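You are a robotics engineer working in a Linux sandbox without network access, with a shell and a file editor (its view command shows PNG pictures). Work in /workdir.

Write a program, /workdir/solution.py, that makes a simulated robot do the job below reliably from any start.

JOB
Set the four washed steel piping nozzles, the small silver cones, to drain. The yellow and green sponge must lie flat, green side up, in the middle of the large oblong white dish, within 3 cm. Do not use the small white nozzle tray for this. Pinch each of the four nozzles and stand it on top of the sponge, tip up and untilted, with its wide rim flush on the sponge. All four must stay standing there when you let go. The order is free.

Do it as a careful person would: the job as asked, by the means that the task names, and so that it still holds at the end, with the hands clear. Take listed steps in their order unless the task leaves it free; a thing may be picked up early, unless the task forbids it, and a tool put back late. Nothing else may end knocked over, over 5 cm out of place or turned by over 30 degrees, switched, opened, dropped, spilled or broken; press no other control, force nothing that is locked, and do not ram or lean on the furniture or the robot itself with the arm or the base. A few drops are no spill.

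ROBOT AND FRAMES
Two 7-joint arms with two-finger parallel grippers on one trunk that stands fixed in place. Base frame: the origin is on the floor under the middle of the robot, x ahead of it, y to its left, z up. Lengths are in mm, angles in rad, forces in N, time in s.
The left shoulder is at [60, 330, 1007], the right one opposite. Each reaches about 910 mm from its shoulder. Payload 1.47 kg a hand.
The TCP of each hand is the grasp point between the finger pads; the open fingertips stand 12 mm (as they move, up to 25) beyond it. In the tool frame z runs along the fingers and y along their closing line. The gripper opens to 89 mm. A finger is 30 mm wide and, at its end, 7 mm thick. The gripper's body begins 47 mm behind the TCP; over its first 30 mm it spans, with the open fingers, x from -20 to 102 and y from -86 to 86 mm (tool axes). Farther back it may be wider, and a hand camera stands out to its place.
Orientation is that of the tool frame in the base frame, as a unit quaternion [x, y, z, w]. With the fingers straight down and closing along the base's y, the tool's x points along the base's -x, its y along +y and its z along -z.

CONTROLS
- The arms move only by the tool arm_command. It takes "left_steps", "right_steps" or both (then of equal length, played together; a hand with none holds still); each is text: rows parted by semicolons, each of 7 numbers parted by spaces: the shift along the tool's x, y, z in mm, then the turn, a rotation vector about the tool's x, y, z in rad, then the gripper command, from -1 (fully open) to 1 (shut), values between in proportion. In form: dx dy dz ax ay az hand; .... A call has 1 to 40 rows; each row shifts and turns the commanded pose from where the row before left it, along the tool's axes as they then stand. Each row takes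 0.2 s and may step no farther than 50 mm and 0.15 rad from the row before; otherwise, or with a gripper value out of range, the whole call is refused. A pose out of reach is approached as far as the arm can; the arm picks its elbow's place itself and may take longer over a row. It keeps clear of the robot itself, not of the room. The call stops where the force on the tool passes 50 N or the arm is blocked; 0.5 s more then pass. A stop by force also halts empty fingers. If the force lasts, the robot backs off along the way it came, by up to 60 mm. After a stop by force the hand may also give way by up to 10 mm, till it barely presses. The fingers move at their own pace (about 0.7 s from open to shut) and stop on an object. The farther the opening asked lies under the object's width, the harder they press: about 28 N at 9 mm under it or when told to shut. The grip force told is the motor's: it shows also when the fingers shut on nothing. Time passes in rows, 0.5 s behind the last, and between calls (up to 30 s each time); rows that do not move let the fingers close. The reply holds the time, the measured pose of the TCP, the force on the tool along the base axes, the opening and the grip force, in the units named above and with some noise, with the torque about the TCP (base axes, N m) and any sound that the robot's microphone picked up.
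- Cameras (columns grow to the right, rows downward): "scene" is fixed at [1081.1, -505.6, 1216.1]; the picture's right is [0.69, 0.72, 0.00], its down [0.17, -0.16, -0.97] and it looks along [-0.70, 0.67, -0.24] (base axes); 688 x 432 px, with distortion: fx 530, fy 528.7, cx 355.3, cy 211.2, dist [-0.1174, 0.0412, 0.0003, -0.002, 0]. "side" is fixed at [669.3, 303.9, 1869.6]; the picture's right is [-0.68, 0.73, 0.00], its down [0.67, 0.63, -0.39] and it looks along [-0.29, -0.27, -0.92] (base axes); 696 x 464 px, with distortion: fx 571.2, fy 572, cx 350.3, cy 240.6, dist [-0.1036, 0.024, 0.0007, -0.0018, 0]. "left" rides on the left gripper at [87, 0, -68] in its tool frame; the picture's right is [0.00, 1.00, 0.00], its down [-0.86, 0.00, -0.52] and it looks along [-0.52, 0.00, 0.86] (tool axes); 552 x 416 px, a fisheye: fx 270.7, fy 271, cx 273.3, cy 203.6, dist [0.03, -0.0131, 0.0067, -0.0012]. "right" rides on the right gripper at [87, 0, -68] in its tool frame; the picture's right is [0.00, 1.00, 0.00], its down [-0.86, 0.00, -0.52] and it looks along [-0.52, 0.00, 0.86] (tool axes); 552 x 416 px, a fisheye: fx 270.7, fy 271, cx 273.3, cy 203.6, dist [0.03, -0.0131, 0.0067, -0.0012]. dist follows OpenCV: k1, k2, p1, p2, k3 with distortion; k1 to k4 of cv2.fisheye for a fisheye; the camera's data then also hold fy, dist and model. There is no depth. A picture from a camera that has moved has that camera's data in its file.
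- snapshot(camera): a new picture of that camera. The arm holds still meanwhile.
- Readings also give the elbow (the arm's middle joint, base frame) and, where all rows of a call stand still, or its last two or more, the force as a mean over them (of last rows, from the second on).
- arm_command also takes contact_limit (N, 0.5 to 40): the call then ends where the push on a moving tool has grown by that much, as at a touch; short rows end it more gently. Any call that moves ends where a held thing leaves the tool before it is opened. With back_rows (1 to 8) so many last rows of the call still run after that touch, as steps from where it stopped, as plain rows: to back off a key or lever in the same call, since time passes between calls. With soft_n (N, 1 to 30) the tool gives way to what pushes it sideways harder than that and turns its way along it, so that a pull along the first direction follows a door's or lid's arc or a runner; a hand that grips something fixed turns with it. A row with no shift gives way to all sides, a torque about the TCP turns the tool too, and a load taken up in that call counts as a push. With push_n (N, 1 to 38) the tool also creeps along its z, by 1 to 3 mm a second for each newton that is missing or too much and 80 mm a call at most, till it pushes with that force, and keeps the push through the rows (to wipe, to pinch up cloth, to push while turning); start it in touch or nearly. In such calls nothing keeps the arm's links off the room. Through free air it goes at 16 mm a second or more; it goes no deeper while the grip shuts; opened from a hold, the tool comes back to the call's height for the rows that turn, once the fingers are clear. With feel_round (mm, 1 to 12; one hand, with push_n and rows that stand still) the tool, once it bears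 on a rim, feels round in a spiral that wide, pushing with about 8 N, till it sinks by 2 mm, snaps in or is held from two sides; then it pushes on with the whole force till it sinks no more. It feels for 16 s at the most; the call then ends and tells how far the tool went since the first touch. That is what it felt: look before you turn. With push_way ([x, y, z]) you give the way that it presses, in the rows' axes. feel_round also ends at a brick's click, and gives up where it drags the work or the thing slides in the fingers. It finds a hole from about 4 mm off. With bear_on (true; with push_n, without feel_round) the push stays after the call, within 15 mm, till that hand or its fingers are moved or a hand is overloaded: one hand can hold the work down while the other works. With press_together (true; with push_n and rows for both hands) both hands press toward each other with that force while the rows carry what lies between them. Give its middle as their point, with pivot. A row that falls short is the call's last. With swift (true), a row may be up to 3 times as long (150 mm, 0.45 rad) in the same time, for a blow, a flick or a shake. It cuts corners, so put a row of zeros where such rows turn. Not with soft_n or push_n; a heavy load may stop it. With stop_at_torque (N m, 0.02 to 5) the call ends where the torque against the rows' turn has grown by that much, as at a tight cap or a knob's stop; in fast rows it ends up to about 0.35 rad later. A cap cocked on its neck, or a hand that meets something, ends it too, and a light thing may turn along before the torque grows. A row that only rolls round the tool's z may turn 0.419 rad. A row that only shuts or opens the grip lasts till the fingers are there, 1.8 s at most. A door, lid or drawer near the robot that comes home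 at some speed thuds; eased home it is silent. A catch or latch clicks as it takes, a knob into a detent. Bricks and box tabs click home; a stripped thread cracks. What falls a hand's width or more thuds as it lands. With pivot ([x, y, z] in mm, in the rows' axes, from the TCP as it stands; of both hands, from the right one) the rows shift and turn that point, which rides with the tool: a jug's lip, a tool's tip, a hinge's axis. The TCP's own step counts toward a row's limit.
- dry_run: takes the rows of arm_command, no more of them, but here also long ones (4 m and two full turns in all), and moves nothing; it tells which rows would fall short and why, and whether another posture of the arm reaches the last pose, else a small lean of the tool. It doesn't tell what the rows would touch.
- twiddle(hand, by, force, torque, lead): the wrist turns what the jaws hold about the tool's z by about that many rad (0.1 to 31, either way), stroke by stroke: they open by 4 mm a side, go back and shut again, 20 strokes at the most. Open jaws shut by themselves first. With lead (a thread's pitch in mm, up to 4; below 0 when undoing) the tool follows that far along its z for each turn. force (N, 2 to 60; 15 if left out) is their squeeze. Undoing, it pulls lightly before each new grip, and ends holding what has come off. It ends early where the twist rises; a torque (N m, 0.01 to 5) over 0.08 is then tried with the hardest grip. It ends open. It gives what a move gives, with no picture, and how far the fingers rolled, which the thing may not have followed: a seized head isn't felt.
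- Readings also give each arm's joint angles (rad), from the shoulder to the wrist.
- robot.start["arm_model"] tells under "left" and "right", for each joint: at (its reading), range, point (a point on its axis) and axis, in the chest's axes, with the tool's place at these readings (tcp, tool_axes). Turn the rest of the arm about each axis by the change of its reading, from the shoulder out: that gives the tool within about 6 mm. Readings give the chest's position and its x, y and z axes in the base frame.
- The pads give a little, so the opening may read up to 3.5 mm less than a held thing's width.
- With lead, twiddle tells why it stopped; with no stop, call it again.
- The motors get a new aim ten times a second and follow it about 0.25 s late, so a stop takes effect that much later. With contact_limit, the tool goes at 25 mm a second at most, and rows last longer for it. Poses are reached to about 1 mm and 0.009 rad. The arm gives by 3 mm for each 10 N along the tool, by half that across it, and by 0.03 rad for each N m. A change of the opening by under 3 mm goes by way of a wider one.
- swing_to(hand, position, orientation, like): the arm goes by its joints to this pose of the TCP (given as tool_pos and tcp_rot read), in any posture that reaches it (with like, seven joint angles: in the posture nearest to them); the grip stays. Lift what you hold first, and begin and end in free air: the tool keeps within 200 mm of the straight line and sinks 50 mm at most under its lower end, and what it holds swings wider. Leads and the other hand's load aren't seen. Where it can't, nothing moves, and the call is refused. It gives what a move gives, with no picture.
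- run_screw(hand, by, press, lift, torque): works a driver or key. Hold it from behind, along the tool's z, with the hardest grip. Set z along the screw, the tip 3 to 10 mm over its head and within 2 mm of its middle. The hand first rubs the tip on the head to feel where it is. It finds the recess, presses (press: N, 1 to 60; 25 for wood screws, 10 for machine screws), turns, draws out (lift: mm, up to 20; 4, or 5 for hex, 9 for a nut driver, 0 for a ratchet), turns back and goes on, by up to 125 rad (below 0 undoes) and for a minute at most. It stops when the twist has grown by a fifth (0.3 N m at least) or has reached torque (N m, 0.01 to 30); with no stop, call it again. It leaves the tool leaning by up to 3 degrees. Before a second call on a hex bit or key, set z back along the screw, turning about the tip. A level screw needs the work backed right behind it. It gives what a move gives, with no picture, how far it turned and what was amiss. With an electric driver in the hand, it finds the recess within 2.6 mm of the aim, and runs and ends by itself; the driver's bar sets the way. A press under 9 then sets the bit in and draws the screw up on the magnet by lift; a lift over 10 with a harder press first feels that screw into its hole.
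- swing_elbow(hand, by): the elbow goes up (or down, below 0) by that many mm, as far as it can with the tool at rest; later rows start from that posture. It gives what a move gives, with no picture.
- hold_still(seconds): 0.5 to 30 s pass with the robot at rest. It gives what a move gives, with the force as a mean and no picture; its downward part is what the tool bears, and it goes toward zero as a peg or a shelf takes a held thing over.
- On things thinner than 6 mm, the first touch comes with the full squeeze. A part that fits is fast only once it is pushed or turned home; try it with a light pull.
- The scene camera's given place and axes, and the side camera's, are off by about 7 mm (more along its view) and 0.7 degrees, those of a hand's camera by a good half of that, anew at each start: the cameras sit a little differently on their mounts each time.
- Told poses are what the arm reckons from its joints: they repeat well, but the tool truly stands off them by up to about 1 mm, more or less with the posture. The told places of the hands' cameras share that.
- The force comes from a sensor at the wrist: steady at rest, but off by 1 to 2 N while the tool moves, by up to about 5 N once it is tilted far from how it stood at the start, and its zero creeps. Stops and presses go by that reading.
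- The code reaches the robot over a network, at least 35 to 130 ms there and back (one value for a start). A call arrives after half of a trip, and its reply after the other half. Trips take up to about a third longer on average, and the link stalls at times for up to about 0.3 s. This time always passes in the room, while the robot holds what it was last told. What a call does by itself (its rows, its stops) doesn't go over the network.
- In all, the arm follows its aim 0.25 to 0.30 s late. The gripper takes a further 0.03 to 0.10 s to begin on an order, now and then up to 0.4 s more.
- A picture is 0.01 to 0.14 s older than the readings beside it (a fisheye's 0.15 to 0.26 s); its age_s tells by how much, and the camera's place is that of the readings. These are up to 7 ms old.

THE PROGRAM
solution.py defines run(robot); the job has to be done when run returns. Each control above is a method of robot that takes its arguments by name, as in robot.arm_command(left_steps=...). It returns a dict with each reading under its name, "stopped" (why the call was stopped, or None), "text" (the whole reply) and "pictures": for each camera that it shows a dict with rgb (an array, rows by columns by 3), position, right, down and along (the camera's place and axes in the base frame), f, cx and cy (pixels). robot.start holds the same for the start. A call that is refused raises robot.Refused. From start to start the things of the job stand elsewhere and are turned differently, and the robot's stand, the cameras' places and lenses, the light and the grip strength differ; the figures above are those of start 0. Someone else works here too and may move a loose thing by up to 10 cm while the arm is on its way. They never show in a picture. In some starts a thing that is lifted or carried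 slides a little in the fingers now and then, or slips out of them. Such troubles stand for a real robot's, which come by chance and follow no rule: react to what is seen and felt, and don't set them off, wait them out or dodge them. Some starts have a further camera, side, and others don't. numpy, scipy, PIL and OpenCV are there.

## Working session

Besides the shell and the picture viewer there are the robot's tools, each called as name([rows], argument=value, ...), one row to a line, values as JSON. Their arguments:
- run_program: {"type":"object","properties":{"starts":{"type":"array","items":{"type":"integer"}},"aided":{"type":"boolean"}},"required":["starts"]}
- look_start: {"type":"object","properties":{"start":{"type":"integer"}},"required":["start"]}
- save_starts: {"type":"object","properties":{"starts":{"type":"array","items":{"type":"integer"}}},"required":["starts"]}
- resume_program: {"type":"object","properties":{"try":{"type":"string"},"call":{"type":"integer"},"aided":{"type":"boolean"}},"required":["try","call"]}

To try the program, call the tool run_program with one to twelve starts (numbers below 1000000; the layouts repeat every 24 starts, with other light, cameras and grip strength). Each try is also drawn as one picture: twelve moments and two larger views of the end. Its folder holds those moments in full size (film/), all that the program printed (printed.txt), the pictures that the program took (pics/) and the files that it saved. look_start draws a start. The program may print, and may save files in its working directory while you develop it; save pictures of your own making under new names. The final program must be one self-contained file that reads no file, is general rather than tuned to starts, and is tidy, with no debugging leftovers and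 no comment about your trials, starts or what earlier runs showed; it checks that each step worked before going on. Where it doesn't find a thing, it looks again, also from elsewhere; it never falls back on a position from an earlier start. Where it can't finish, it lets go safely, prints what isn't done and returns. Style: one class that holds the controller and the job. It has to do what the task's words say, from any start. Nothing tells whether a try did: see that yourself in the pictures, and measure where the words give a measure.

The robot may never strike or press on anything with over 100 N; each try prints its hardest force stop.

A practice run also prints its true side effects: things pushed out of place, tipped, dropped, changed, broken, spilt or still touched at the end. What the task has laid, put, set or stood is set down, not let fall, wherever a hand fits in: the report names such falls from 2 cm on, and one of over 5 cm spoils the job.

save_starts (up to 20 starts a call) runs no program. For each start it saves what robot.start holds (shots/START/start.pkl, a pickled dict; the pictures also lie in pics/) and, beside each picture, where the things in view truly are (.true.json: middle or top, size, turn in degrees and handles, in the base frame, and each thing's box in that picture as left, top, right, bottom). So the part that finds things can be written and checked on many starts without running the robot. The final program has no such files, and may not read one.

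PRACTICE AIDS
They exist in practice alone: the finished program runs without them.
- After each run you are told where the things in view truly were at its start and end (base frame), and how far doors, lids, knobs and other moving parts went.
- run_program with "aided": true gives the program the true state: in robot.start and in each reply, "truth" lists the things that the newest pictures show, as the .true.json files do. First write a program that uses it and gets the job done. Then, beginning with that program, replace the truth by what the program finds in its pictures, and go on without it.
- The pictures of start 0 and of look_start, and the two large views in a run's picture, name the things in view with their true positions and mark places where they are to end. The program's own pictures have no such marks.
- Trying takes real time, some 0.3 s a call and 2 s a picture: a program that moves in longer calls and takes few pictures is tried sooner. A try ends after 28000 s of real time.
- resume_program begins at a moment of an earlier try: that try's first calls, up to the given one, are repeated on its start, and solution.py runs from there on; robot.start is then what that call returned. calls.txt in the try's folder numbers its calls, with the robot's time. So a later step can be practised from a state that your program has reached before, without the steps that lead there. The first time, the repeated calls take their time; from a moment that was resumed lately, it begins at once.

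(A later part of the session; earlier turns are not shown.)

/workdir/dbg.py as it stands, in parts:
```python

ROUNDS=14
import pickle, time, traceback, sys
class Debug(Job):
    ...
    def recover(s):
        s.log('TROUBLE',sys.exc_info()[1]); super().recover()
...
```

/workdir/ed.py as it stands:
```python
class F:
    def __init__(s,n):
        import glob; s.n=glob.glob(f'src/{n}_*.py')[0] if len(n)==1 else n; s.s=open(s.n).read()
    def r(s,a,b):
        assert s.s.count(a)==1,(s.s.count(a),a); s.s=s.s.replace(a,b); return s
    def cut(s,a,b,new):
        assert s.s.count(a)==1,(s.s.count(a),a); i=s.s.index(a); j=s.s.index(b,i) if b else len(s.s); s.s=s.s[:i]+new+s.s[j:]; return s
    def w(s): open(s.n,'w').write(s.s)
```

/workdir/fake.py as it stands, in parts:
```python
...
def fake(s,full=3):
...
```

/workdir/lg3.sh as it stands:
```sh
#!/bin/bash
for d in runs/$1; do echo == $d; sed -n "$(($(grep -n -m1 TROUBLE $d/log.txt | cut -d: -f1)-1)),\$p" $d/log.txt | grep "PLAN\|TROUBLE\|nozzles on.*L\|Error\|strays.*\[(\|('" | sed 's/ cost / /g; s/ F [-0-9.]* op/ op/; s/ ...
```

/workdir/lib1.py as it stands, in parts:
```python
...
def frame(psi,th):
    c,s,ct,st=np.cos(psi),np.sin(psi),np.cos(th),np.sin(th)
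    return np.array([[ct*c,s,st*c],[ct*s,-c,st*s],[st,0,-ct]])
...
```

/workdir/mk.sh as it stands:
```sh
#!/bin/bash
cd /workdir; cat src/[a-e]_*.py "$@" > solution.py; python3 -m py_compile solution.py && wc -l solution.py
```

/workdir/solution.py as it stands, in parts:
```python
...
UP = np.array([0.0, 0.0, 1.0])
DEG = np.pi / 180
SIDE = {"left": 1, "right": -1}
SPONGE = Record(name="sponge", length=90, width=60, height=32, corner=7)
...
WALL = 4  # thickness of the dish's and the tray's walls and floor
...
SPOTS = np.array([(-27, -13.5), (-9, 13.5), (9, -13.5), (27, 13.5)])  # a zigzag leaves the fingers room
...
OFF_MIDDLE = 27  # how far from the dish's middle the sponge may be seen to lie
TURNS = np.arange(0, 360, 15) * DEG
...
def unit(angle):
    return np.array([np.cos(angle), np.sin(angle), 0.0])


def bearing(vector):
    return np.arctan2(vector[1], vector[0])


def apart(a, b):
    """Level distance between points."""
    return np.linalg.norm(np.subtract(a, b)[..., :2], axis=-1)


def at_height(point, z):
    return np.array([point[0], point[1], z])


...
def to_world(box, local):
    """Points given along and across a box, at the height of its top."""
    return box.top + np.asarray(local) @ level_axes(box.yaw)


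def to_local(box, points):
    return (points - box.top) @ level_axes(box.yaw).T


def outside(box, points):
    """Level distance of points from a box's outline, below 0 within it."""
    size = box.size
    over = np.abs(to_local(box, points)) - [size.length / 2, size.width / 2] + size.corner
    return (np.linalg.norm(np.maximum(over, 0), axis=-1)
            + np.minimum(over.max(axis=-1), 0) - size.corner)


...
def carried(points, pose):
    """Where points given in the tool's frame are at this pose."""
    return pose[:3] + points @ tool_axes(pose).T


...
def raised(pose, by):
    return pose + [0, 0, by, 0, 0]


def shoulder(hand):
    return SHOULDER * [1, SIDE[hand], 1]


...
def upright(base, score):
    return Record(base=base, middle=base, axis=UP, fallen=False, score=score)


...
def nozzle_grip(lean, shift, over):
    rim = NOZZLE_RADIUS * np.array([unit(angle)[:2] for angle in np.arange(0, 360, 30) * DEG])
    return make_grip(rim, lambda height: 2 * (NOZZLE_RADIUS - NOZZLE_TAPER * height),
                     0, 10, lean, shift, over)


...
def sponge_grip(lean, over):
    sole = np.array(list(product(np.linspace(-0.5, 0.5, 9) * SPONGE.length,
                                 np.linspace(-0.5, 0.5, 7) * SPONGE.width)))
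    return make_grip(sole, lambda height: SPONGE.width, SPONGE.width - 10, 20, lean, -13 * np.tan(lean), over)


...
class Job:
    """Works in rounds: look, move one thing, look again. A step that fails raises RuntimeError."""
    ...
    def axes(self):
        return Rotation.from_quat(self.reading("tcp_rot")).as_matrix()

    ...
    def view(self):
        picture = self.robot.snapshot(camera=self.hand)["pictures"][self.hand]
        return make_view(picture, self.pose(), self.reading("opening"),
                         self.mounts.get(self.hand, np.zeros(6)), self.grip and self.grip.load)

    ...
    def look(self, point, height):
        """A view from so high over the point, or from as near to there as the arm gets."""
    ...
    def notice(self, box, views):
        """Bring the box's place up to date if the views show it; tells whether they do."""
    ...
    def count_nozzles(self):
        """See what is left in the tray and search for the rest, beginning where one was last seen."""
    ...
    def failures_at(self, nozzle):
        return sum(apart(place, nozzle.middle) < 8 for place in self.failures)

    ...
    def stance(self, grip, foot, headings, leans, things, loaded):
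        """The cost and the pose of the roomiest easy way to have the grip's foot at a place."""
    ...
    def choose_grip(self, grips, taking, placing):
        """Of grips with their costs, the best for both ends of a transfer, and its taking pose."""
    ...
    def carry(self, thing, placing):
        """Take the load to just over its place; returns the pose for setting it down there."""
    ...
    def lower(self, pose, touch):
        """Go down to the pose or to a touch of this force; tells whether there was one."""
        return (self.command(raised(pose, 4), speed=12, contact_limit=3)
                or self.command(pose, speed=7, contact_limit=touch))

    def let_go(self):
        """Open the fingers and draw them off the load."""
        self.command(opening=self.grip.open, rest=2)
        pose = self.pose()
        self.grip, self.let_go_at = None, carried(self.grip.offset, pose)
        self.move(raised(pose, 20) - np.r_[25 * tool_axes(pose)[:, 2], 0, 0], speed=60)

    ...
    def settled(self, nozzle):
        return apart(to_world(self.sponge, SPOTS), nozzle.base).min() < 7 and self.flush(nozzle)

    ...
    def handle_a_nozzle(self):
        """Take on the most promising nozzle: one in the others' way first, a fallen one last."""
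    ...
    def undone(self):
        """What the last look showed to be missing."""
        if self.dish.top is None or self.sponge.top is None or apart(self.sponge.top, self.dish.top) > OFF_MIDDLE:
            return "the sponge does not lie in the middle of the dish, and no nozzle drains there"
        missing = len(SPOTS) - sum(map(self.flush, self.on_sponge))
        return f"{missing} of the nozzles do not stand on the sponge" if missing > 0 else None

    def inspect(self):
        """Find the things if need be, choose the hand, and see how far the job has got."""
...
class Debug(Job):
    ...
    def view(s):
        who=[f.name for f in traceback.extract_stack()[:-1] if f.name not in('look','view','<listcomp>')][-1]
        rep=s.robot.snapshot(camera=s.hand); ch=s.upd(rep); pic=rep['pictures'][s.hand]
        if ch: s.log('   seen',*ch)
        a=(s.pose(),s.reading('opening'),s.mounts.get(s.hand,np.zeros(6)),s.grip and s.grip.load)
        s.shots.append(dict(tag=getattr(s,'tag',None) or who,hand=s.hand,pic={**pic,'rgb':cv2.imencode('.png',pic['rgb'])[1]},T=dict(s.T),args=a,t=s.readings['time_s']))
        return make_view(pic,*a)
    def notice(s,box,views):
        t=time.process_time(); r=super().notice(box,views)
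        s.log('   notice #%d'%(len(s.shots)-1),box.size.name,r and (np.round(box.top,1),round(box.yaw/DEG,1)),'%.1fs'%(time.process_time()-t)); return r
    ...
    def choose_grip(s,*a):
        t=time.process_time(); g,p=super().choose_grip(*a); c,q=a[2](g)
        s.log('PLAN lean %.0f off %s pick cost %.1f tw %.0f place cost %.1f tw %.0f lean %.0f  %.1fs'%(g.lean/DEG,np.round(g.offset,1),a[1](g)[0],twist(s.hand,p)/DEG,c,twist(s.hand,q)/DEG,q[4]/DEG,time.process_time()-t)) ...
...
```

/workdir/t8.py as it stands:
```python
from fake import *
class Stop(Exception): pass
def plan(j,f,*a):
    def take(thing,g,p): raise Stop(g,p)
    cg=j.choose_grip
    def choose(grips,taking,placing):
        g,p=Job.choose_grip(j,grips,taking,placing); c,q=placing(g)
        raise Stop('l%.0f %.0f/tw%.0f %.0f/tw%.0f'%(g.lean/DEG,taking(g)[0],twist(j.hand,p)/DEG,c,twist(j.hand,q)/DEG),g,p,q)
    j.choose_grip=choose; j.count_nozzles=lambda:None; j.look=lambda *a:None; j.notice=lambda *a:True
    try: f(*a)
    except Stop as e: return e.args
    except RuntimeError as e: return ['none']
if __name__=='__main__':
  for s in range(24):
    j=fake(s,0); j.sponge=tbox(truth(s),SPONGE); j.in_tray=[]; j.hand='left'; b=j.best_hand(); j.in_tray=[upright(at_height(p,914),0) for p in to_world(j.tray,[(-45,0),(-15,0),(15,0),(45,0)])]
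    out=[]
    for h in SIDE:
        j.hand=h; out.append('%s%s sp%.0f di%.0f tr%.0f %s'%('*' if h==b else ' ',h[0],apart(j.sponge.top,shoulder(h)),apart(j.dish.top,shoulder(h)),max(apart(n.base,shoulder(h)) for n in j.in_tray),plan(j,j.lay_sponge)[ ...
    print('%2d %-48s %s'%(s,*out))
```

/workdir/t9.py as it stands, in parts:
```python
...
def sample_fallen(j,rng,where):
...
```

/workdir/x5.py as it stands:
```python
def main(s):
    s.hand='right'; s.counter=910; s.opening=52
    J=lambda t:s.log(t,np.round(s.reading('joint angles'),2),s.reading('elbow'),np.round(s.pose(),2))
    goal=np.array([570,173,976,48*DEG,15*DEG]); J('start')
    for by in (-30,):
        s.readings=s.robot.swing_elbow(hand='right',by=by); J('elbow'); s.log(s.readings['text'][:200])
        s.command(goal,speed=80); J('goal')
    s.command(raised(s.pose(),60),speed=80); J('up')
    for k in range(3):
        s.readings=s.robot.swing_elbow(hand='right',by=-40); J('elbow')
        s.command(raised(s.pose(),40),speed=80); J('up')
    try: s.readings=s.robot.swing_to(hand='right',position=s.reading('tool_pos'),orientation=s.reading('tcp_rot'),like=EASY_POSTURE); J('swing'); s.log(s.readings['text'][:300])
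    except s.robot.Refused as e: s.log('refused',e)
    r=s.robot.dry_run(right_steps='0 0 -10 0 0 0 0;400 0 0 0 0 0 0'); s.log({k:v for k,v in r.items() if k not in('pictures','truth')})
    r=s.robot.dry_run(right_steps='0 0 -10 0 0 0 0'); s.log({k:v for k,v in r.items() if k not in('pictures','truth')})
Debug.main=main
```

run_program(starts=[117,119,120,121,122,123,124,125,126,127,128,129], aided=true)

```text
start 117: the program ran to its end; ended at 248 s after 147 calls; force stops 0; side effects: none; picture: runs/029_start117/film.png
truly, at the start (base frame, mm): sponge middle [529.0, 143.0, 926.0]; coaster tray top [733.0, -72.0, 914.0], turned 138.0 degrees; star nozzle middle [641.0, -173.0, 931.0], turned 135.0 degrees; round nozzle middle [619.0, -151.0, 931.0], turned 135.0 degrees; leaf nozzle middle [598.0, -130.0, 931.0], turned 135.0 degrees; fluted nozzle middle [577.0, -109.0, 931.0], turned 135.0 degrees; nozzle tray middle [609.0, -141.0, 920.0], turned 135.0 degrees
truly, at the end (base frame, mm): sponge middle [727.0, -73.0, 930.0]; coaster tray top [733.0, -72.0, 914.0], turned 138.0 degrees; star nozzle middle [718.0, -102.0, 963.0], turned -118.0 degrees; round nozzle middle [711.0, -71.0, 963.0], turned -177.0 degrees; leaf nozzle middle [745.0, -76.0, 963.0], turned -127.0 degrees; fluted nozzle middle [735.0, -44.0, 963.0], turned -162.0 degrees
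truly, parts that move: top kitchen unit drawer slides from 0 (shut) to 475 (open) mm: 0 at the start, 0 to 0 on the way, 0 at the end
The four nozzles drain on the sponge.

start 119: the program ran to its end; ended at 240 s after 133 calls; force stops 0; side effects: none; picture: runs/029_start119/film.png
truly, at the start (base frame, mm): sponge middle [315.0, 8.0, 926.0]; coaster tray top [655.0, 272.0, 914.0], turned 41.0 degrees; star nozzle middle [631.0, -112.0, 931.0], turned 135.0 degrees; round nozzle middle [610.0, -91.0, 931.0], turned 135.0 degrees; leaf nozzle middle [588.0, -69.0, 931.0], turned 135.0 degrees; fluted nozzle middle [567.0, -48.0, 931.0], turned 135.0 degrees; nozzle tray middle [599.0, -80.0, 920.0], turned 135.0 degrees; white dish middle [655.0, 272.0, 920.0], turned 41.0 degrees
truly, at the end (base frame, mm): sponge middle [656.0, 272.0, 930.0]; coaster tray top [655.0, 272.0, 914.0], turned 41.0 degrees; star nozzle middle [628.0, 260.0, 963.0], turned -169.0 degrees; round nozzle middle [665.0, 258.0, 963.0], turned -93.0 degrees; leaf nozzle middle [649.0, 286.0, 963.0], turned 177.0 degrees; fluted nozzle middle [684.0, 284.0, 963.0], turned 176.0 degrees
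truly, parts that move: top kitchen unit drawer slides from 0 (shut) to 475 (open) mm: 0 at the start, 0 to 0 on the way, 0 at the end; second kitchen unit drawer slides from 0 (shut) to 475 (open) mm: 0 at the start, 0 to 0 on the way, 0 at the end
The four nozzles drain on the sponge.

start 120: the program ran to its end; ended at 225 s after 133 calls; force stops 0; side effects: none; picture: runs/029_start120/film.png
truly, at the start (base frame, mm): sponge middle [447.0, 255.0, 926.0]; coaster tray top [702.0, 11.0, 914.0], turned 131.0 degrees; star nozzle middle [556.0, -116.0, 931.0], turned 135.0 degrees; round nozzle middle [535.0, -95.0, 931.0], turned 135.0 degrees; leaf nozzle middle [513.0, -74.0, 931.0], turned 135.0 degrees; fluted nozzle middle [492.0, -52.0, 931.0], turned 135.0 degrees; nozzle tray middle [524.0, -84.0, 920.0], turned 135.0 degrees; top kitchen unit drawer middle [577.0, 96.0, 788.0], slid to 0.0 (shut 0.0, open 475.0); white dish middle [702.0, 11.0, 920.0], turned 131.0 degrees
truly, at the end (base frame, mm): sponge middle [696.0, 14.0, 930.0]; coaster tray top [702.0, 11.0, 914.0], turned 131.0 degrees; star nozzle middle [667.0, 11.0, 963.0], turned 176.0 degrees; round nozzle middle [693.0, 29.0, 963.0], turned 130.0 degrees; leaf nozzle middle [701.0, -2.0, 963.0], turned 175.0 degrees; fluted nozzle middle [728.0, 18.0, 963.0], turned 160.0 degrees
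truly, parts that move: top kitchen unit drawer slides from 0 (shut) to 475 (open) mm: 0 at the start, 0 to 0 on the way, 0 at the end; second kitchen unit drawer slides from 0 (shut) to 475 (open) mm: 0 at the start, 0 to 0 on the way, 0 at the end; tap spout turns from 0 (shut) to 60 (open) degrees: 0 at the start, 0 to 0 on the way, 0 at the end
The four nozzles drain on the sponge.

start 121: the program ran to its end; ended at 262 s after 144 calls; force stops 0; side effects: none; picture: runs/029_start121/film.png
truly, at the start (base frame, mm): sponge middle [511.0, -23.0, 926.0]; coaster tray top [701.0, 98.0, 914.0], turned 94.0 degrees; star nozzle middle [735.0, -226.0, 931.0], turned 135.0 degrees; round nozzle middle [714.0, -205.0, 931.0], turned 135.0 degrees; leaf nozzle middle [693.0, -184.0, 931.0], turned 135.0 degrees; fluted nozzle middle [672.0, -163.0, 931.0], turned 135.0 degrees; white dish middle [701.0, 98.0, 920.0], turned 94.0 degrees
truly, at the end (base frame, mm): sponge middle [692.0, 89.0, 930.0]; coaster tray top [701.0, 98.0, 914.0], turned 94.0 degrees; star nozzle middle [666.0, 73.0, 963.0], turned -148.0 degrees; round nozzle middle [703.0, 77.0, 963.0], turned -165.0 degrees; leaf nozzle middle [683.0, 102.0, 963.0], turned -160.0 degrees; fluted nozzle middle [720.0, 105.0, 963.0], turned -147.0 degrees
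truly, parts that move: top kitchen unit drawer slides from 0 (shut) to 475 (open) mm: 0 at the start, 0 to 0 on the way, 0 at the end; second kitchen unit drawer slides from 0 (shut) to 475 (open) mm: 0 at the start, 0 to 0 on the way, 0 at the end
The four nozzles drain on the sponge.

start 122: the program ran to its end; ended at 269 s after 144 calls; force stops 0; side effects: none; picture: runs/029_start122/film.png
truly, at the start (base frame, mm): sponge middle [505.0, -132.0, 926.0]; coaster tray top [574.0, 181.0, 914.0], turned -147.0 degrees; star nozzle middle [713.0, -100.0, 931.0], turned 135.0 degrees; round nozzle middle [692.0, -79.0, 931.0], turned 135.0 degrees; leaf nozzle middle [670.0, -58.0, 931.0], turned 135.0 degrees; fluted nozzle middle [649.0, -37.0, 931.0], turned 135.0 degrees; white dish middle [574.0, 181.0, 920.0], turned -147.0 degrees
truly, at the end (base frame, mm): sponge middle [569.0, 175.0, 930.0]; coaster tray top [574.0, 181.0, 914.0], turned -147.0 degrees; star nozzle middle [561.0, 145.0, 963.0], turned -102.0 degrees; round nozzle middle [554.0, 177.0, 963.0], turned -178.0 degrees; leaf nozzle middle [585.0, 171.0, 963.0], turned -117.0 degrees; fluted nozzle middle [578.0, 204.0, 963.0], turned -136.0 degrees
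truly, parts that move: top kitchen unit drawer slides from 0 (shut) to 475 (open) mm: 0 at the start, 0 to 0 on the way, 0 at the end; second kitchen unit drawer slides from 0 (shut) to 475 (open) mm: 0 at the start, 0 to 0 on the way, 0 at the end
The four nozzles drain on the sponge.

start 123: the program ran to its end; ended at 341 s after 195 calls; force stops 0; side effects: none; picture: runs/029_start123/film.png
truly, at the start (base frame, mm): sponge middle [530.0, -71.0, 926.0]; coaster tray top [653.0, 116.0, 914.0], turned 68.0 degrees; star nozzle middle [561.0, -252.0, 931.0], turned 135.0 degrees; round nozzle middle [540.0, -231.0, 931.0], turned 135.0 degrees; leaf nozzle middle [519.0, -209.0, 931.0], turned 135.0 degrees; fluted nozzle middle [498.0, -188.0, 931.0], turned 135.0 degrees; nozzle tray middle [530.0, -220.0, 920.0], turned 135.0 degrees; white dish middle [653.0, 116.0, 920.0], turned 68.0 degrees
truly, at the end (base frame, mm): sponge middle [642.0, 110.0, 930.0]; coaster tray top [654.0, 118.0, 914.0], turned 68.0 degrees; star nozzle middle [630.0, 85.0, 963.0], turned -128.0 degrees; round nozzle middle [629.0, 117.0, 963.0], turned -157.0 degrees; leaf nozzle middle [658.0, 106.0, 963.0], turned -142.0 degrees; fluted nozzle middle [657.0, 140.0, 963.0], turned -143.0 degrees
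truly, parts that move: top kitchen unit drawer slides from 0 (shut) to 475 (open) mm: 0 at the start, 0 to 0 on the way, 0 at the end
Looking again, as nothing is between the fingers.
The four nozzles drain on the sponge.

start 124: the program ran to its end; ended at 227 s after 137 calls; force stops 0; side effects: none; picture: runs/029_start124/film.png
truly, at the start (base frame, mm): sponge middle [373.0, -2.0, 926.0]; coaster tray top [598.0, 134.0, 914.0], turned 131.0 degrees; star nozzle middle [559.0, -50.0, 931.0], turned 135.0 degrees; round nozzle middle [538.0, -29.0, 931.0], turned 135.0 degrees; leaf nozzle middle [517.0, -8.0, 931.0], turned 135.0 degrees; fluted nozzle middle [496.0, 13.0, 931.0], turned 135.0 degrees; nozzle tray middle [528.0, -18.0, 920.0], turned 135.0 degrees; white dish middle [598.0, 134.0, 920.0], turned 131.0 degrees
truly, at the end (base frame, mm): sponge middle [598.0, 133.0, 930.0]; coaster tray top [598.0, 134.0, 914.0], turned 131.0 degrees; star nozzle middle [567.0, 128.0, 963.0], turned -168.0 degrees; round nozzle middle [601.0, 118.0, 963.0], turned -108.0 degrees; leaf nozzle middle [592.0, 148.0, 963.0], turned 162.0 degrees; fluted nozzle middle [627.0, 137.0, 963.0], turned 163.0 degrees
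truly, parts that move: top kitchen unit drawer slides from 0 (shut) to 475 (open) mm: 0 at the start, 0 to 0 on the way, 0 at the end; second kitchen unit drawer slides from 0 (shut) to 475 (open) mm: 0 at the start, 0 to 0 on the way, 0 at the end
The four nozzles drain on the sponge.

start 125: the program ran to its end; ended at 239 s after 133 calls; force stops 0; side effects: none; picture: runs/029_start125/film.png
truly, at the start (base frame, mm): sponge middle [327.0, 33.0, 926.0]; coaster tray top [649.0, 239.0, 914.0], turned 15.0 degrees; star nozzle middle [624.0, -118.0, 931.0], turned 135.0 degrees; round nozzle middle [603.0, -97.0, 931.0], turned 135.0 degrees; leaf nozzle middle [582.0, -76.0, 931.0], turned 135.0 degrees; fluted nozzle middle [561.0, -54.0, 931.0], turned 135.0 degrees; nozzle tray middle [593.0, -86.0, 920.0], turned 135.0 degrees; white dish middle [649.0, 239.0, 920.0], turned 15.0 degrees
truly, at the end (base frame, mm): sponge middle [650.0, 238.0, 930.0]; coaster tray top [649.0, 239.0, 914.0], turned 15.0 degrees; star nozzle middle [620.0, 231.0, 963.0], turned -164.0 degrees; round nozzle middle [655.0, 223.0, 963.0], turned -105.0 degrees; leaf nozzle middle [643.0, 254.0, 963.0], turned 166.0 degrees; fluted nozzle middle [680.0, 244.0, 963.0], turned 167.0 degrees
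truly, parts that move: top kitchen unit drawer slides from 0 (shut) to 475 (open) mm: 0 at the start, 0 to 0 on the way, 0 at the end; second kitchen unit drawer slides from 0 (shut) to 475 (open) mm: 0 at the start, 0 to 0 on the way, 0 at the end
The four nozzles drain on the sponge.

start 126: the program ran to its end; ended at 230 s after 133 calls; force stops 0; side effects: none; picture: runs/029_start126/film.png
truly, at the start (base frame, mm): sponge middle [554.0, -54.0, 926.0]; coaster tray top [787.0, 193.0, 914.0], turned -128.0 degrees; star nozzle middle [689.0, -180.0, 931.0], turned 135.0 degrees; round nozzle middle [668.0, -158.0, 931.0], turned 135.0 degrees; leaf nozzle middle [646.0, -137.0, 931.0], turned 135.0 degrees; fluted nozzle middle [625.0, -116.0, 931.0], turned 135.0 degrees; nozzle tray middle [657.0, -148.0, 920.0], turned 135.0 degrees
truly, at the end (base frame, mm): sponge middle [775.0, 194.0, 930.0]; coaster tray top [787.0, 193.0, 914.0], turned -128.0 degrees; star nozzle middle [744.0, 200.0, 963.0], turned 173.0 degrees; round nozzle middle [773.0, 177.0, 963.0], turned -143.0 degrees; leaf nozzle middle [776.0, 210.0, 963.0], turned 172.0 degrees; fluted nozzle middle [803.0, 187.0, 963.0], turned 173.0 degrees
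truly, parts that move: top kitchen unit drawer slides from 0 (shut) to 475 (open) mm: 0 at the start, 0 to 0 on the way, 0 at the end; second kitchen unit drawer slides from 0 (shut) to 475 (open) mm: 0 at the start, 0 to 0 on the way, 0 at the end
The four nozzles drain on the sponge.

start 127: the program ran to its end; ended at 242 s after 135 calls; force stops 0; side effects: none; picture: runs/029_start127/film.png
truly, at the start (base frame, mm): sponge middle [464.0, 130.0, 926.0]; coaster tray top [644.0, 200.0, 914.0], turned 40.0 degrees; star nozzle middle [608.0, -134.0, 931.0], turned 135.0 degrees; round nozzle middle [587.0, -113.0, 931.0], turned 135.0 degrees; leaf nozzle middle [566.0, -92.0, 931.0], turned 135.0 degrees; fluted nozzle middle [544.0, -71.0, 931.0], turned 135.0 degrees; nozzle tray middle [576.0, -103.0, 920.0], turned 135.0 degrees; white dish middle [644.0, 200.0, 920.0], turned 40.0 degrees
truly, at the end (base frame, mm): sponge middle [644.0, 201.0, 930.0]; coaster tray top [644.0, 200.0, 914.0], turned 40.0 degrees; star nozzle middle [617.0, 190.0, 963.0], turned -170.0 degrees; round nozzle middle [652.0, 189.0, 963.0], turned -95.0 degrees; leaf nozzle middle [637.0, 215.0, 963.0], turned 175.0 degrees; fluted nozzle middle [673.0, 213.0, 963.0], turned 175.0 degrees
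truly, parts that move: top kitchen unit drawer slides from 0 (shut) to 475 (open) mm: 0 at the start, 0 to 0 on the way, 0 at the end; second kitchen unit drawer slides from 0 (shut) to 475 (open) mm: 0 at the start, 0 to 0 on the way, 0 at the end
The four nozzles drain on the sponge.

start 128: the program ran to its end; ended at 228 s after 134 calls; force stops 0; side effects: none; picture: runs/029_start128/film.png
truly, at the start (base frame, mm): sponge middle [421.0, 218.0, 926.0]; coaster tray top [660.0, 118.0, 914.0], turned -55.0 degrees; star nozzle middle [626.0, -45.0, 931.0], turned 135.0 degrees; round nozzle middle [605.0, -24.0, 931.0], turned 135.0 degrees; leaf nozzle middle [584.0, -3.0, 931.0], turned 135.0 degrees; fluted nozzle middle [563.0, 18.0, 931.0], turned 135.0 degrees; nozzle tray middle [595.0, -13.0, 920.0], turned 135.0 degrees; white dish middle [660.0, 118.0, 920.0], turned -55.0 degrees
truly, at the end (base frame, mm): sponge middle [660.0, 117.0, 930.0]; coaster tray top [660.0, 118.0, 914.0], turned -55.0 degrees; star nozzle middle [630.0, 114.0, 963.0], turned -173.0 degrees; round nozzle middle [663.0, 99.0, 963.0], turned -114.0 degrees; leaf nozzle middle [658.0, 133.0, 963.0], turned 156.0 degrees; fluted nozzle middle [691.0, 117.0, 963.0], turned 156.0 degrees
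truly, parts that move: top kitchen unit drawer slides from 0 (shut) to 475 (open) mm: 0 at the start, 0 to 0 on the way, 0 at the end; second kitchen unit drawer slides from 0 (shut) to 475 (open) mm: 0 at the start, 0 to 0 on the way, 0 at the end
The four nozzles drain on the sponge.

start 129: the program ran to its end; ended at 233 s after 133 calls; force stops 0; side effects: none; picture: runs/029_start129/film.png
truly, at the start (base frame, mm): sponge middle [317.0, 5.0, 926.0]; coaster tray top [498.0, 119.0, 914.0], turned -35.0 degrees; star nozzle middle [524.0, -219.0, 931.0], turned 135.0 degrees; round nozzle middle [503.0, -197.0, 931.0], turned 135.0 degrees; leaf nozzle middle [482.0, -176.0, 931.0], turned 135.0 degrees; fluted nozzle middle [460.0, -155.0, 931.0], turned 135.0 degrees; white dish middle [498.0, 119.0, 920.0], turned -35.0 degrees; nozzle tray middle [492.0, -187.0, 920.0], turned 135.0 degrees; top kitchen unit drawer middle [577.0, 26.0, 788.0], slid to 0.0 (shut 0.0, open 475.0); tumbler middle [752.0, 45.0, 956.0], turned 135.0 degrees
truly, at the end (base frame, mm): sponge middle [499.0, 118.0, 930.0]; coaster tray top [498.0, 119.0, 914.0], turned -35.0 degrees; star nozzle middle [469.0, 114.0, 963.0], turned -169.0 degrees; round nozzle middle [503.0, 101.0, 963.0], turned -109.0 degrees; leaf nozzle middle [495.0, 134.0, 963.0], turned 161.0 degrees; fluted nozzle middle [529.0, 122.0, 963.0], turned 161.0 degrees
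truly, parts that move: top kitchen unit drawer slides from 0 (shut) to 475 (open) mm: 0 at the start, 0 to 0 on the way, 0 at the end; second kitchen unit drawer slides from 0 (shut) to 475 (open) mm: 0 at the start, 0 to 0 on the way, 0 at the end
The four nozzles drain on the sponge.
```

```bash
cd /workdir && ./lg3.sh '029_start123' 160 10; cat t10.py fake.py; cat x2.py x3.py
```

```text
== runs/029_start123
 199.4 carry r 565 50 972.8 h9 l8 e84.0 op 0.0 19.7 the held ('coaster ', [654, 118, 914], None) ('round no', [554, 28, 927], 0) ('leaf noz', [659, 107, 963], 0
TROUBLE nothing is between the fingers
 strays #47 [565. 50.] (225, 125) [([555, 27, 909.2], 'U', 0.73)]
 239.0 look r 513 26 993.0 h38 l30 e0.9 op 88.7 0.1 ('round no', [507, -8, 927], 0)
 strays #55 [526. 101.] (225, 125) [([503, -15, 909.2], 'U', 0.65)]
 strays #59 [504. -15.] (185, 50) [([507, -5, 909.2], 'U', 0.72)]
PLAN lean 6 off [ 3.3 0. 31.9] pick 0.0 tw -6 place 3.4 tw -16 lean 10 0.2s
 281.8 carry r 618 107 989.3 h26 l8 e3.2 op 15.1 27.3 ('round no', [625, 111, 972], 2)
 283.6 lower r 619 113 980.9 h23 l10 e1.1 op 15.1 27.7 ('round no', [626, 116, 964], 4)
 285.3 lower r 620 113 979.3 h23 l10 e1.8 op 15.1 27.8 the force ('round no', [628, 116, 962], 4)
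from t9 import *
def can(j,n):
    j.strays=[n]; h=j.hand
    for hand in SIDE:
        j.hand=hand
        if plan(j,j.right_nozzle,n)[0]!='none': j.hand=h; return True
    j.hand=h; return False
for where in ('tray','dish','out'):
    rng=np.random.default_rng(0); c=0;out=[]
    for s in list(range(24))*2:
        j=fake(s,int(rng.integers(4))); j.in_tray=[]; n=sample_fallen(j,rng,where)
        j.stance_on_counter=lambda g,h,l,t:(0,np.zeros(5))
        if not can(j,n):
            c+=1; y=bearing(n.axis); apex=n.middle+32*unit(y); o=j.things(but=n); rolled=lambda a:fallen(apex-32*unit(y+a*DEG),y+a*DEG,1)
            d=max((1,-1),key=lambda d:clearance(o,cone_points(rolled(15*d)))); res='-'
            for a in range(10,91,10):
                if clearance(o,cone_points(rolled(a*d)))<-1: res='b%d'%a; break
                if can(j,rolled(a*d)): res='OK%d'%a; break
            out.append(res)
    print(where,c,*out,flush=True)
from t_box import *
from tru import truth,load
def fake(s,full=3):
    T=truth(s); j=Job(Record(start=load(s))); j.counter=910.
    j.sponge_home=np.array(T['sponge']['centre'],float)
    j.dish.top=at_height(T['coaster tray']['top'],930.); j.dish.yaw=T['coaster tray']['turn']*DEG if 'turn' in T['coaster tray'] else [v for k,v in T['coaster tray'].items() if 'yaw' in k or 'turn' in k][0]*DEG
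    j.tray.top=at_height(T['nozzle tray']['centre'],930.); j.tray.yaw=135*DEG
    j.sponge.top=at_height(j.dish.top,946.); j.sponge.yaw=j.dish.yaw; j.hand='left'; j.hand=j.best_hand()
    j.on_sponge=[upright(p,0) for p in to_world(j.sponge,SPOTS)[:full]]
    j.in_tray=[upright(at_height(p,914),0) for p in to_world(j.tray,[(-45,0),(-15,0),(15,0)])]
    return j
def scatter(s,rng):
    s.inspect(); s.lay_sponge(); s.locate(s.sponge)
    kinds=[('dish',1),('sponge',0),('tray',1)]
    for where,lie in kinds:
        s.in_tray=s.nozzles_on(s.tray)
        if not s.in_tray: break
        n=min(s.in_tray,key=lambda n:apart(n.base,shoulder(s.hand))+500*n.fallen)
        others=s.things(but=n)
        grips=[(lean+0.8*over,nozzle_grip(lean*DEG,sh,over)) for lean in range(6,50,4) for sh in (0,4,-4) for over in (9,19)]
        for _ in range(3000):
            p=s.tray.top+(s.dish.top-s.tray.top)*rng.uniform(0,1)+np.r_[rng.uniform(-90,90,2),0]
            d,t,g=outside(s.dish,p),outside(s.tray,p),outside(s.sponge,p)
            ok={'granite':d>18 and t>18 and (p-s.tray.top)@unit(45*DEG)>10 and (p-s.tray.top)@unit(-45*DEG)<20,'dish':d<-18 and g>18,'tray':t<-20,'sponge':g<-22}[where]
            if ok and apart(p,shoulder(s.hand))<(680 if where=='granite' else 760) and all(apart(p,o.base)>38 for o in others if hasattr(o,'axis')): break
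        else: continue
        p=at_height(p,{'granite':s.counter,'sponge':s.sponge.top[2]}.get(where,s.counter+4))
        placing=lambda g:s.stance(g,p+UP*14*lie,TURNS,[g.lean],others,False)
        try:
            s.take(n,*s.choose_grip(grips,lambda g:s.stance(g,n.base,s.tray.yaw+TURNS,[g.lean],others,False),placing))
            goal=s.carry(n,placing); s.in_tray=[m for m in s.in_tray if m is not n]
            if lie:
                goal=lifted_clear(pose_with(s.grip.offset,p+UP*18,goal[3]+rng.uniform(-.7,.7),goal[4]+48*DEG),hand_shape(34),others,3)
                s.move(raised(s.pose(),15),raised(goal,35),goal); s.command(opening=34,rest=2); s.grip=None; s.move(raised(goal,60))
            else: s.lower(raised(goal,1),0.8); s.let_go()
            s.strays.append(upright(p,0))
        except RuntimeError: s.recover()
def main(s):
    rng=np.random.default_rng(int(abs(s.readings['left_tool_pos'][0])*10))
    scatter(s,rng); s.look((s.tray.top+s.dish.top)/2,300)
    for i,n in enumerate(s.strays):
        c=at_height(n.base,s.counter)+np.r_[rng.uniform(-35,35,2),0]; s.tag='search%d'%i
        for a in (0,1,2,3): s.look(c+45*unit(a*np.pi/2),185)
Debug.main=main
ROUNDS=3
def main(s):
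    rng=np.random.default_rng(int(abs(s.readings['left_tool_pos'][0])*10))
    scatter(s,rng); s.look((s.tray.top+s.dish.top)/2,300); s.log('SCATTERED',[(n[:2],t['centre'],t['tilt']) for n,t in s.T.items() if n.endswith('nozzle')])
    s.strays=[]; s.run()
Debug.main=main
```

```bash
cd /workdir && ./mk.sh && cat t9.py && time python3 t10.py
```

```text
1188 solution.py
from t8 import *
import collections
def sample_fallen(j,rng,where):
    box=j.tray if where=='tray' else j.dish; fl=914
    while True:
        if where=='out':
            box=[j.tray,j.dish][rng.integers(2)]; m=at_height(j.tray.top+(j.dish.top-j.tray.top)*rng.uniform(0,1)+np.r_[rng.uniform(-50,50,2),0],910); fl=910
            if min(outside(b,m) for b in (j.tray,j.dish))<0: continue
        else: m=at_height(to_world(box,rng.uniform(-.5,.5,2)*[box.size.length,box.size.width]),fl)
        y=rng.uniform(0,7)
        ok=lambda m,y: clearance(j.things(),cone_points(fallen(m,y,0)))>0.3 and all((np.sign(outside(b,cone_points(fallen(m,y,0))))==np.sign(outside(b,m))).all() for b in j.things()[:3])
        if not ok(m,y): continue
        apex=m+32*unit(y); d=rng.choice([-1,1])*DEG
        for k in range(int(rng.uniform(0,120))):
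            if not ok(apex-32*unit(y+d),y+d): break
            y+=d
        return fallen(apex-32*unit(y),y,1)
if __name__=='__main__':
  for where in sys.argv[1:]:
    rng=np.random.default_rng(0); C=collections.Counter(); t=time.time()
    for s in list(range(24))*2:
        j=fake(s,int(rng.integers(4))); j.in_tray=[]; n=sample_fallen(j,rng,where); j.strays=[n]
        soc=j.stance_on_counter; j.stance_on_counter=lambda g,h,l,t:(0,np.zeros(5))
        r=plan(j,j.right_nozzle,n)
        if r[0]=='none': j.hand=j.best_hand(); r=plan(j,j.right_nozzle,n)
        C['none' if r[0]=='none' else (round(r[1].turn/DEG),getattr(r[1],'shift',0),r[1].lean<0)]+=1
    print(where,C.most_common(),round(time.time()-t))
tray 15 OK40 OK20 OK10 OK10 OK10 OK10 OK20 OK20 OK10 OK20 OK20 OK20 OK10 OK20 OK20
dish 25 OK40 OK20 OK10 OK30 OK20 OK30 OK10 OK10 b50 b10 OK10 b50 OK20 b30 b10 b20 OK20 OK20 b40 OK20 b40 b10 OK10 OK20 b20
out 2 b20 b20
real	0m55.306s
user	0m54.352s
sys	0m0.239s
```

```bash
cd /workdir && cp -r src src_029 && python3 - <<'E'
from ed import F
F('a').r("np.arange(half + 9, 0, -4.5), tip - np.arange(0, 41, 10))","half + np.linspace(-9, 9, 5), tip - np.arange(0, 41, 10))")\
 .r('"""Points on and between the fingers, on their links and on the gripper\'s body, in the tool\'s frame."""','"""Points on the fingers and where they close, on their links and on the body, in the tool\'s frame."""').w()
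e=F('e')
e.r("        self.failures = []\n","        self.attempts = []\n")
e.r("sum(self.failures_at(nozzle) < 3 for nozzle in self.strays)","sum(self.doubt(nozzle) < 3 for nozzle in self.strays)")
e.cut("    def failures_at(","    # ---- planning",'''    def beside_sponge(self, nozzle):
        return outside(self.dish, nozzle.middle) < 0 < outside(self.sponge, nozzle.middle)

    def attempts_at(self, nozzle):
        return sum(apart(place, nozzle.middle) < 8 for place in self.attempts)

    def doubt(self, nozzle):
        """The vain attempts at a nozzle, less those that are usual in the gap beside the sponge."""
        return max(0, self.attempts_at(nozzle) - 5 * self.beside_sponge(nozzle))

''')
e.cut("    def lay_sponge(","    def settled(",'''    def move_sponge(self, places, turns):
        """Lay the sponge at the first of the places where it fits; places and turns are in the dish's axes."""
        sponge, dish = self.sponge, self.dish
        before = sponge.top
        if not self.notice(sponge, [self.look(sponge.top, 140)]) or apart(sponge.top, before) > 25:
            raise RuntimeError("the sponge is no longer where it was")
        others = [dish, self.tray, *self.in_tray, *self.strays]

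        def taking(grip):
            return self.stance(grip, sponge.top - UP * SPONGE.height, sponge.yaw + TURNS[::12],
                               [grip.lean], others + self.on_sponge, False)

        def placing(grip):
            plans = (self.stance(grip, at_height(to_world(dish, place), self.counter + WALL),
                                 dish.yaw + turns, [grip.lean], others, True) for place in places)
            return next((plan for plan in plans if plan[0] < np.inf), (np.inf, None))

        grips = [(0.3 * lean + over, sponge_grip(lean * DEG, over))
                 for lean in range(15, 56, 5) for over in (6, 22)]
        self.take(sponge, *self.choose_grip(grips, taking, placing))
        self.on_sponge = []
        for _ in range(3):
            before, goal = dish.top, self.carry(sponge, placing)
            if not self.notice(dish, [self.view()]) or apart(dish.top, before) < 6:
                break
        sponge.top, sponge.yaw = carried(self.grip.offset, goal) + UP * SPONGE.height, goal[3]
        self.lower(raised(goal, -6), 1.5)
        self.let_go()

    def lay_sponge(self):
        """Lay the sponge in the middle of the dish, a little nearer if that is a long reach."""
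        self.count_nozzles()
        away = self.dish.top - shoulder(self.hand)
        nearer = np.clip((np.hypot(*away[:2]) - 700) / 3, 0, 15) * unit(bearing(away))
        self.move_sponge([np.clip(to_local(self.dish, self.dish.top - nearer), (-15, -9), (15, 9))], TURNS)

    def make_room(self, nozzle):
        """Move the sponge away from a nozzle that is stuck beside it, as far as the job allows."""
        def gap(place):
            return outside(self.sponge, nozzle.middle + self.sponge.top - place)

        places = [self.dish.top + (OFF_MIDDLE - 6) * unit(turn) for turn in TURNS]
        places = sorted((place for place in places if gap(place) > gap(self.sponge.top) + 6), key=gap)[::-1]
        self.move_sponge([to_local(self.dish, place) for place in places],
                         self.sponge.yaw - self.dish.yaw + TURNS[::12])

''')
e.cut("        nozzle = min(waiting,","    def undone(",'''        nozzle = min(waiting, key=lambda n: self.doubt(n) + 1.5 * (n.fallen and outside(self.tray, n.middle) < 0))
        steps = [self.right_nozzle, self.right_nozzle, self.roll_clear] if nozzle.fallen else [self.stand_nozzle] * 2
        if self.beside_sponge(nozzle):
            steps.append(self.make_room)
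        step = steps[self.attempts_at(nozzle) % len(steps)]
        self.attempts.append(nozzle.middle)
        step(nozzle)

''')
e.w()
E
./mk.sh; grep -n failures solution.py; cat t8.py | head -20; cat > t19.py <<'E'
from t9 import *
def can(j,n):
    j.strays=[n]; h=j.hand
    for hand in SIDE:
        j.hand=hand
        if plan(j,j.right_nozzle,n)[0]!='none': j.hand=h; return True
    j.hand=h; return False
rng=np.random.default_rng(0); out=[]
for s in list(range(24))*2:
    k=int(rng.integers(4)); j=fake(s,k); j.in_tray=[]; n=sample_fallen(j,rng,'dish')
    j.stance_on_counter=lambda g,h,l,t:(0,np.zeros(5))
    if not can(j,n):
        j.look=lambda *a:None; j.notice=lambda *a:True; res=[]
        for hand in SIDE:
            j.hand=hand; got=[]
            cg=Job.choose_grip
            def choose(g,t,p):
                r=cg(j,g,t,p); got.append((r[0],p(r[0])[1])); raise KeyError
            j.choose_grip=choose
            try: j.make_room(n)
            except (KeyError,RuntimeError): pass
            del j.choose_grip
            if not got: res.append('x'); continue
            g,q=got[0]; old=j.sponge.top; j.sponge.top=carried(g.offset,q)+UP*32; o=j.on_sponge; j.on_sponge=[upright(p,0) for p in to_world(j.sponge,SPOTS)[:k]]
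            res.append('OK' if can(j,n) else 'no'); j.sponge.top=old; j.on_sponge=o; j.__dict__.pop('choose_grip',0)
        out.append('%d:%d '%(s,k)+'/'.join(res))
print(*out,sep='; ')
E
python3 t19.py
```

```text
1209 solution.py
from fake import *
class Stop(Exception): pass
def plan(j,f,*a):
    def take(thing,g,p): raise Stop(g,p)
    cg=j.choose_grip
    def choose(grips,taking,placing):
        g,p=Job.choose_grip(j,grips,taking,placing); c,q=placing(g)
        raise Stop('l%.0f %.0f/tw%.0f %.0f/tw%.0f'%(g.lean/DEG,taking(g)[0],twist(j.hand,p)/DEG,c,twist(j.hand,q)/DEG),g,p,q)
    j.choose_grip=choose; j.count_nozzles=lambda:None; j.look=lambda *a:None; j.notice=lambda *a:True
    try: f(*a)
    except Stop as e: return e.args
    except RuntimeError as e: return ['none']
if __name__=='__main__':
  for s in range(24):
    j=fake(s,0); j.sponge=tbox(truth(s),SPONGE); j.in_tray=[]; j.hand='left'; b=j.best_hand(); j.in_tray=[upright(at_height(p,914),0) for p in to_world(j.tray,[(-45,0),(-15,0),(15,0),(45,0)])]
    out=[]
    for h in SIDE:
        j.hand=h; out.append('%s%s sp%.0f di%.0f tr%.0f %s'%('*' if h==b else ' ',h[0],apart(j.sponge.top,shoulder(h)),apart(j.dish.top,shoulder(h)),max(apart(n.base,shoulder(h)) for n in j.in_tray),plan(j,j.lay_sponge)[0]))
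    print('%2d %-48s %s'%(s,*out))
0:3 OK/x; 1:1 OK/OK; 2:3 OK/OK; 3:1 OK/OK; 4:0 no/x; 6:3 OK/x; 7:3 OK/OK; 8:0 no/x; 11:0 OK/OK; 12:2 OK/x; 14:1 no/no; 20:3 no/x; 3:1 OK/OK; 4:1 OK/x; 6:1 no/x; 7:2 OK/OK; 8:1 OK/x; 10:1 OK/OK; 11:2 OK/OK; 13:3 OK/x; 14:1 OK/OK; 16:1 OK/OK; 18:3 no/no; 19:3 no/no; 23:2 OK/OK
```

```bash
cd /workdir && python3 - <<'E'
from ed import F
F('e').cut("        steps = [self.right_nozzle,","        step = steps[",'''        pinch = self.right_nozzle if nozzle.fallen else self.stand_nozzle
        steps = [pinch, pinch, self.make_room, pinch] if self.beside_sponge(nozzle) else [pinch, pinch]
        if nozzle.fallen:
            steps.append(self.roll_clear)
''').w()
s=open('x2.py').read()
s=s.replace("    kinds=[('dish',1),('sponge',0),('tray',1)]","    for _ in range(2):\n        try: s.inspect(); s.handle_a_nozzle()\n        except RuntimeError: s.recover()\n    s.inspect(); kinds=[('dish',1)]").replace("'dish':d<-18 and g>18","'dish':d<-15 and 12<g<22")
s=s.replace("grips=[(lean+0.8*over,nozzle_grip(lean*DEG,sh,over)) for lean in range(6,50,4) for sh in (0,4,-4) for over in (9,19)]","grips=[(lean+0.8*over,nozzle_grip(lean*DEG,sh,over)) for lean in range(6,50,4) for sh in (0,4,-4) for over in (5,9,19)]")
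open('x5.py','w').write(s[:s.index('def main')])
E
./mk.sh dbg.py x5.py x3.py; sed -i 's/^ROUNDS=14/ROUNDS=16/' solution.py; grep -n "^ROUNDS" solution.py
```

```text
1293 solution.py
36:ROUNDS = 30
1213:ROUNDS=16
1288:ROUNDS=3
```

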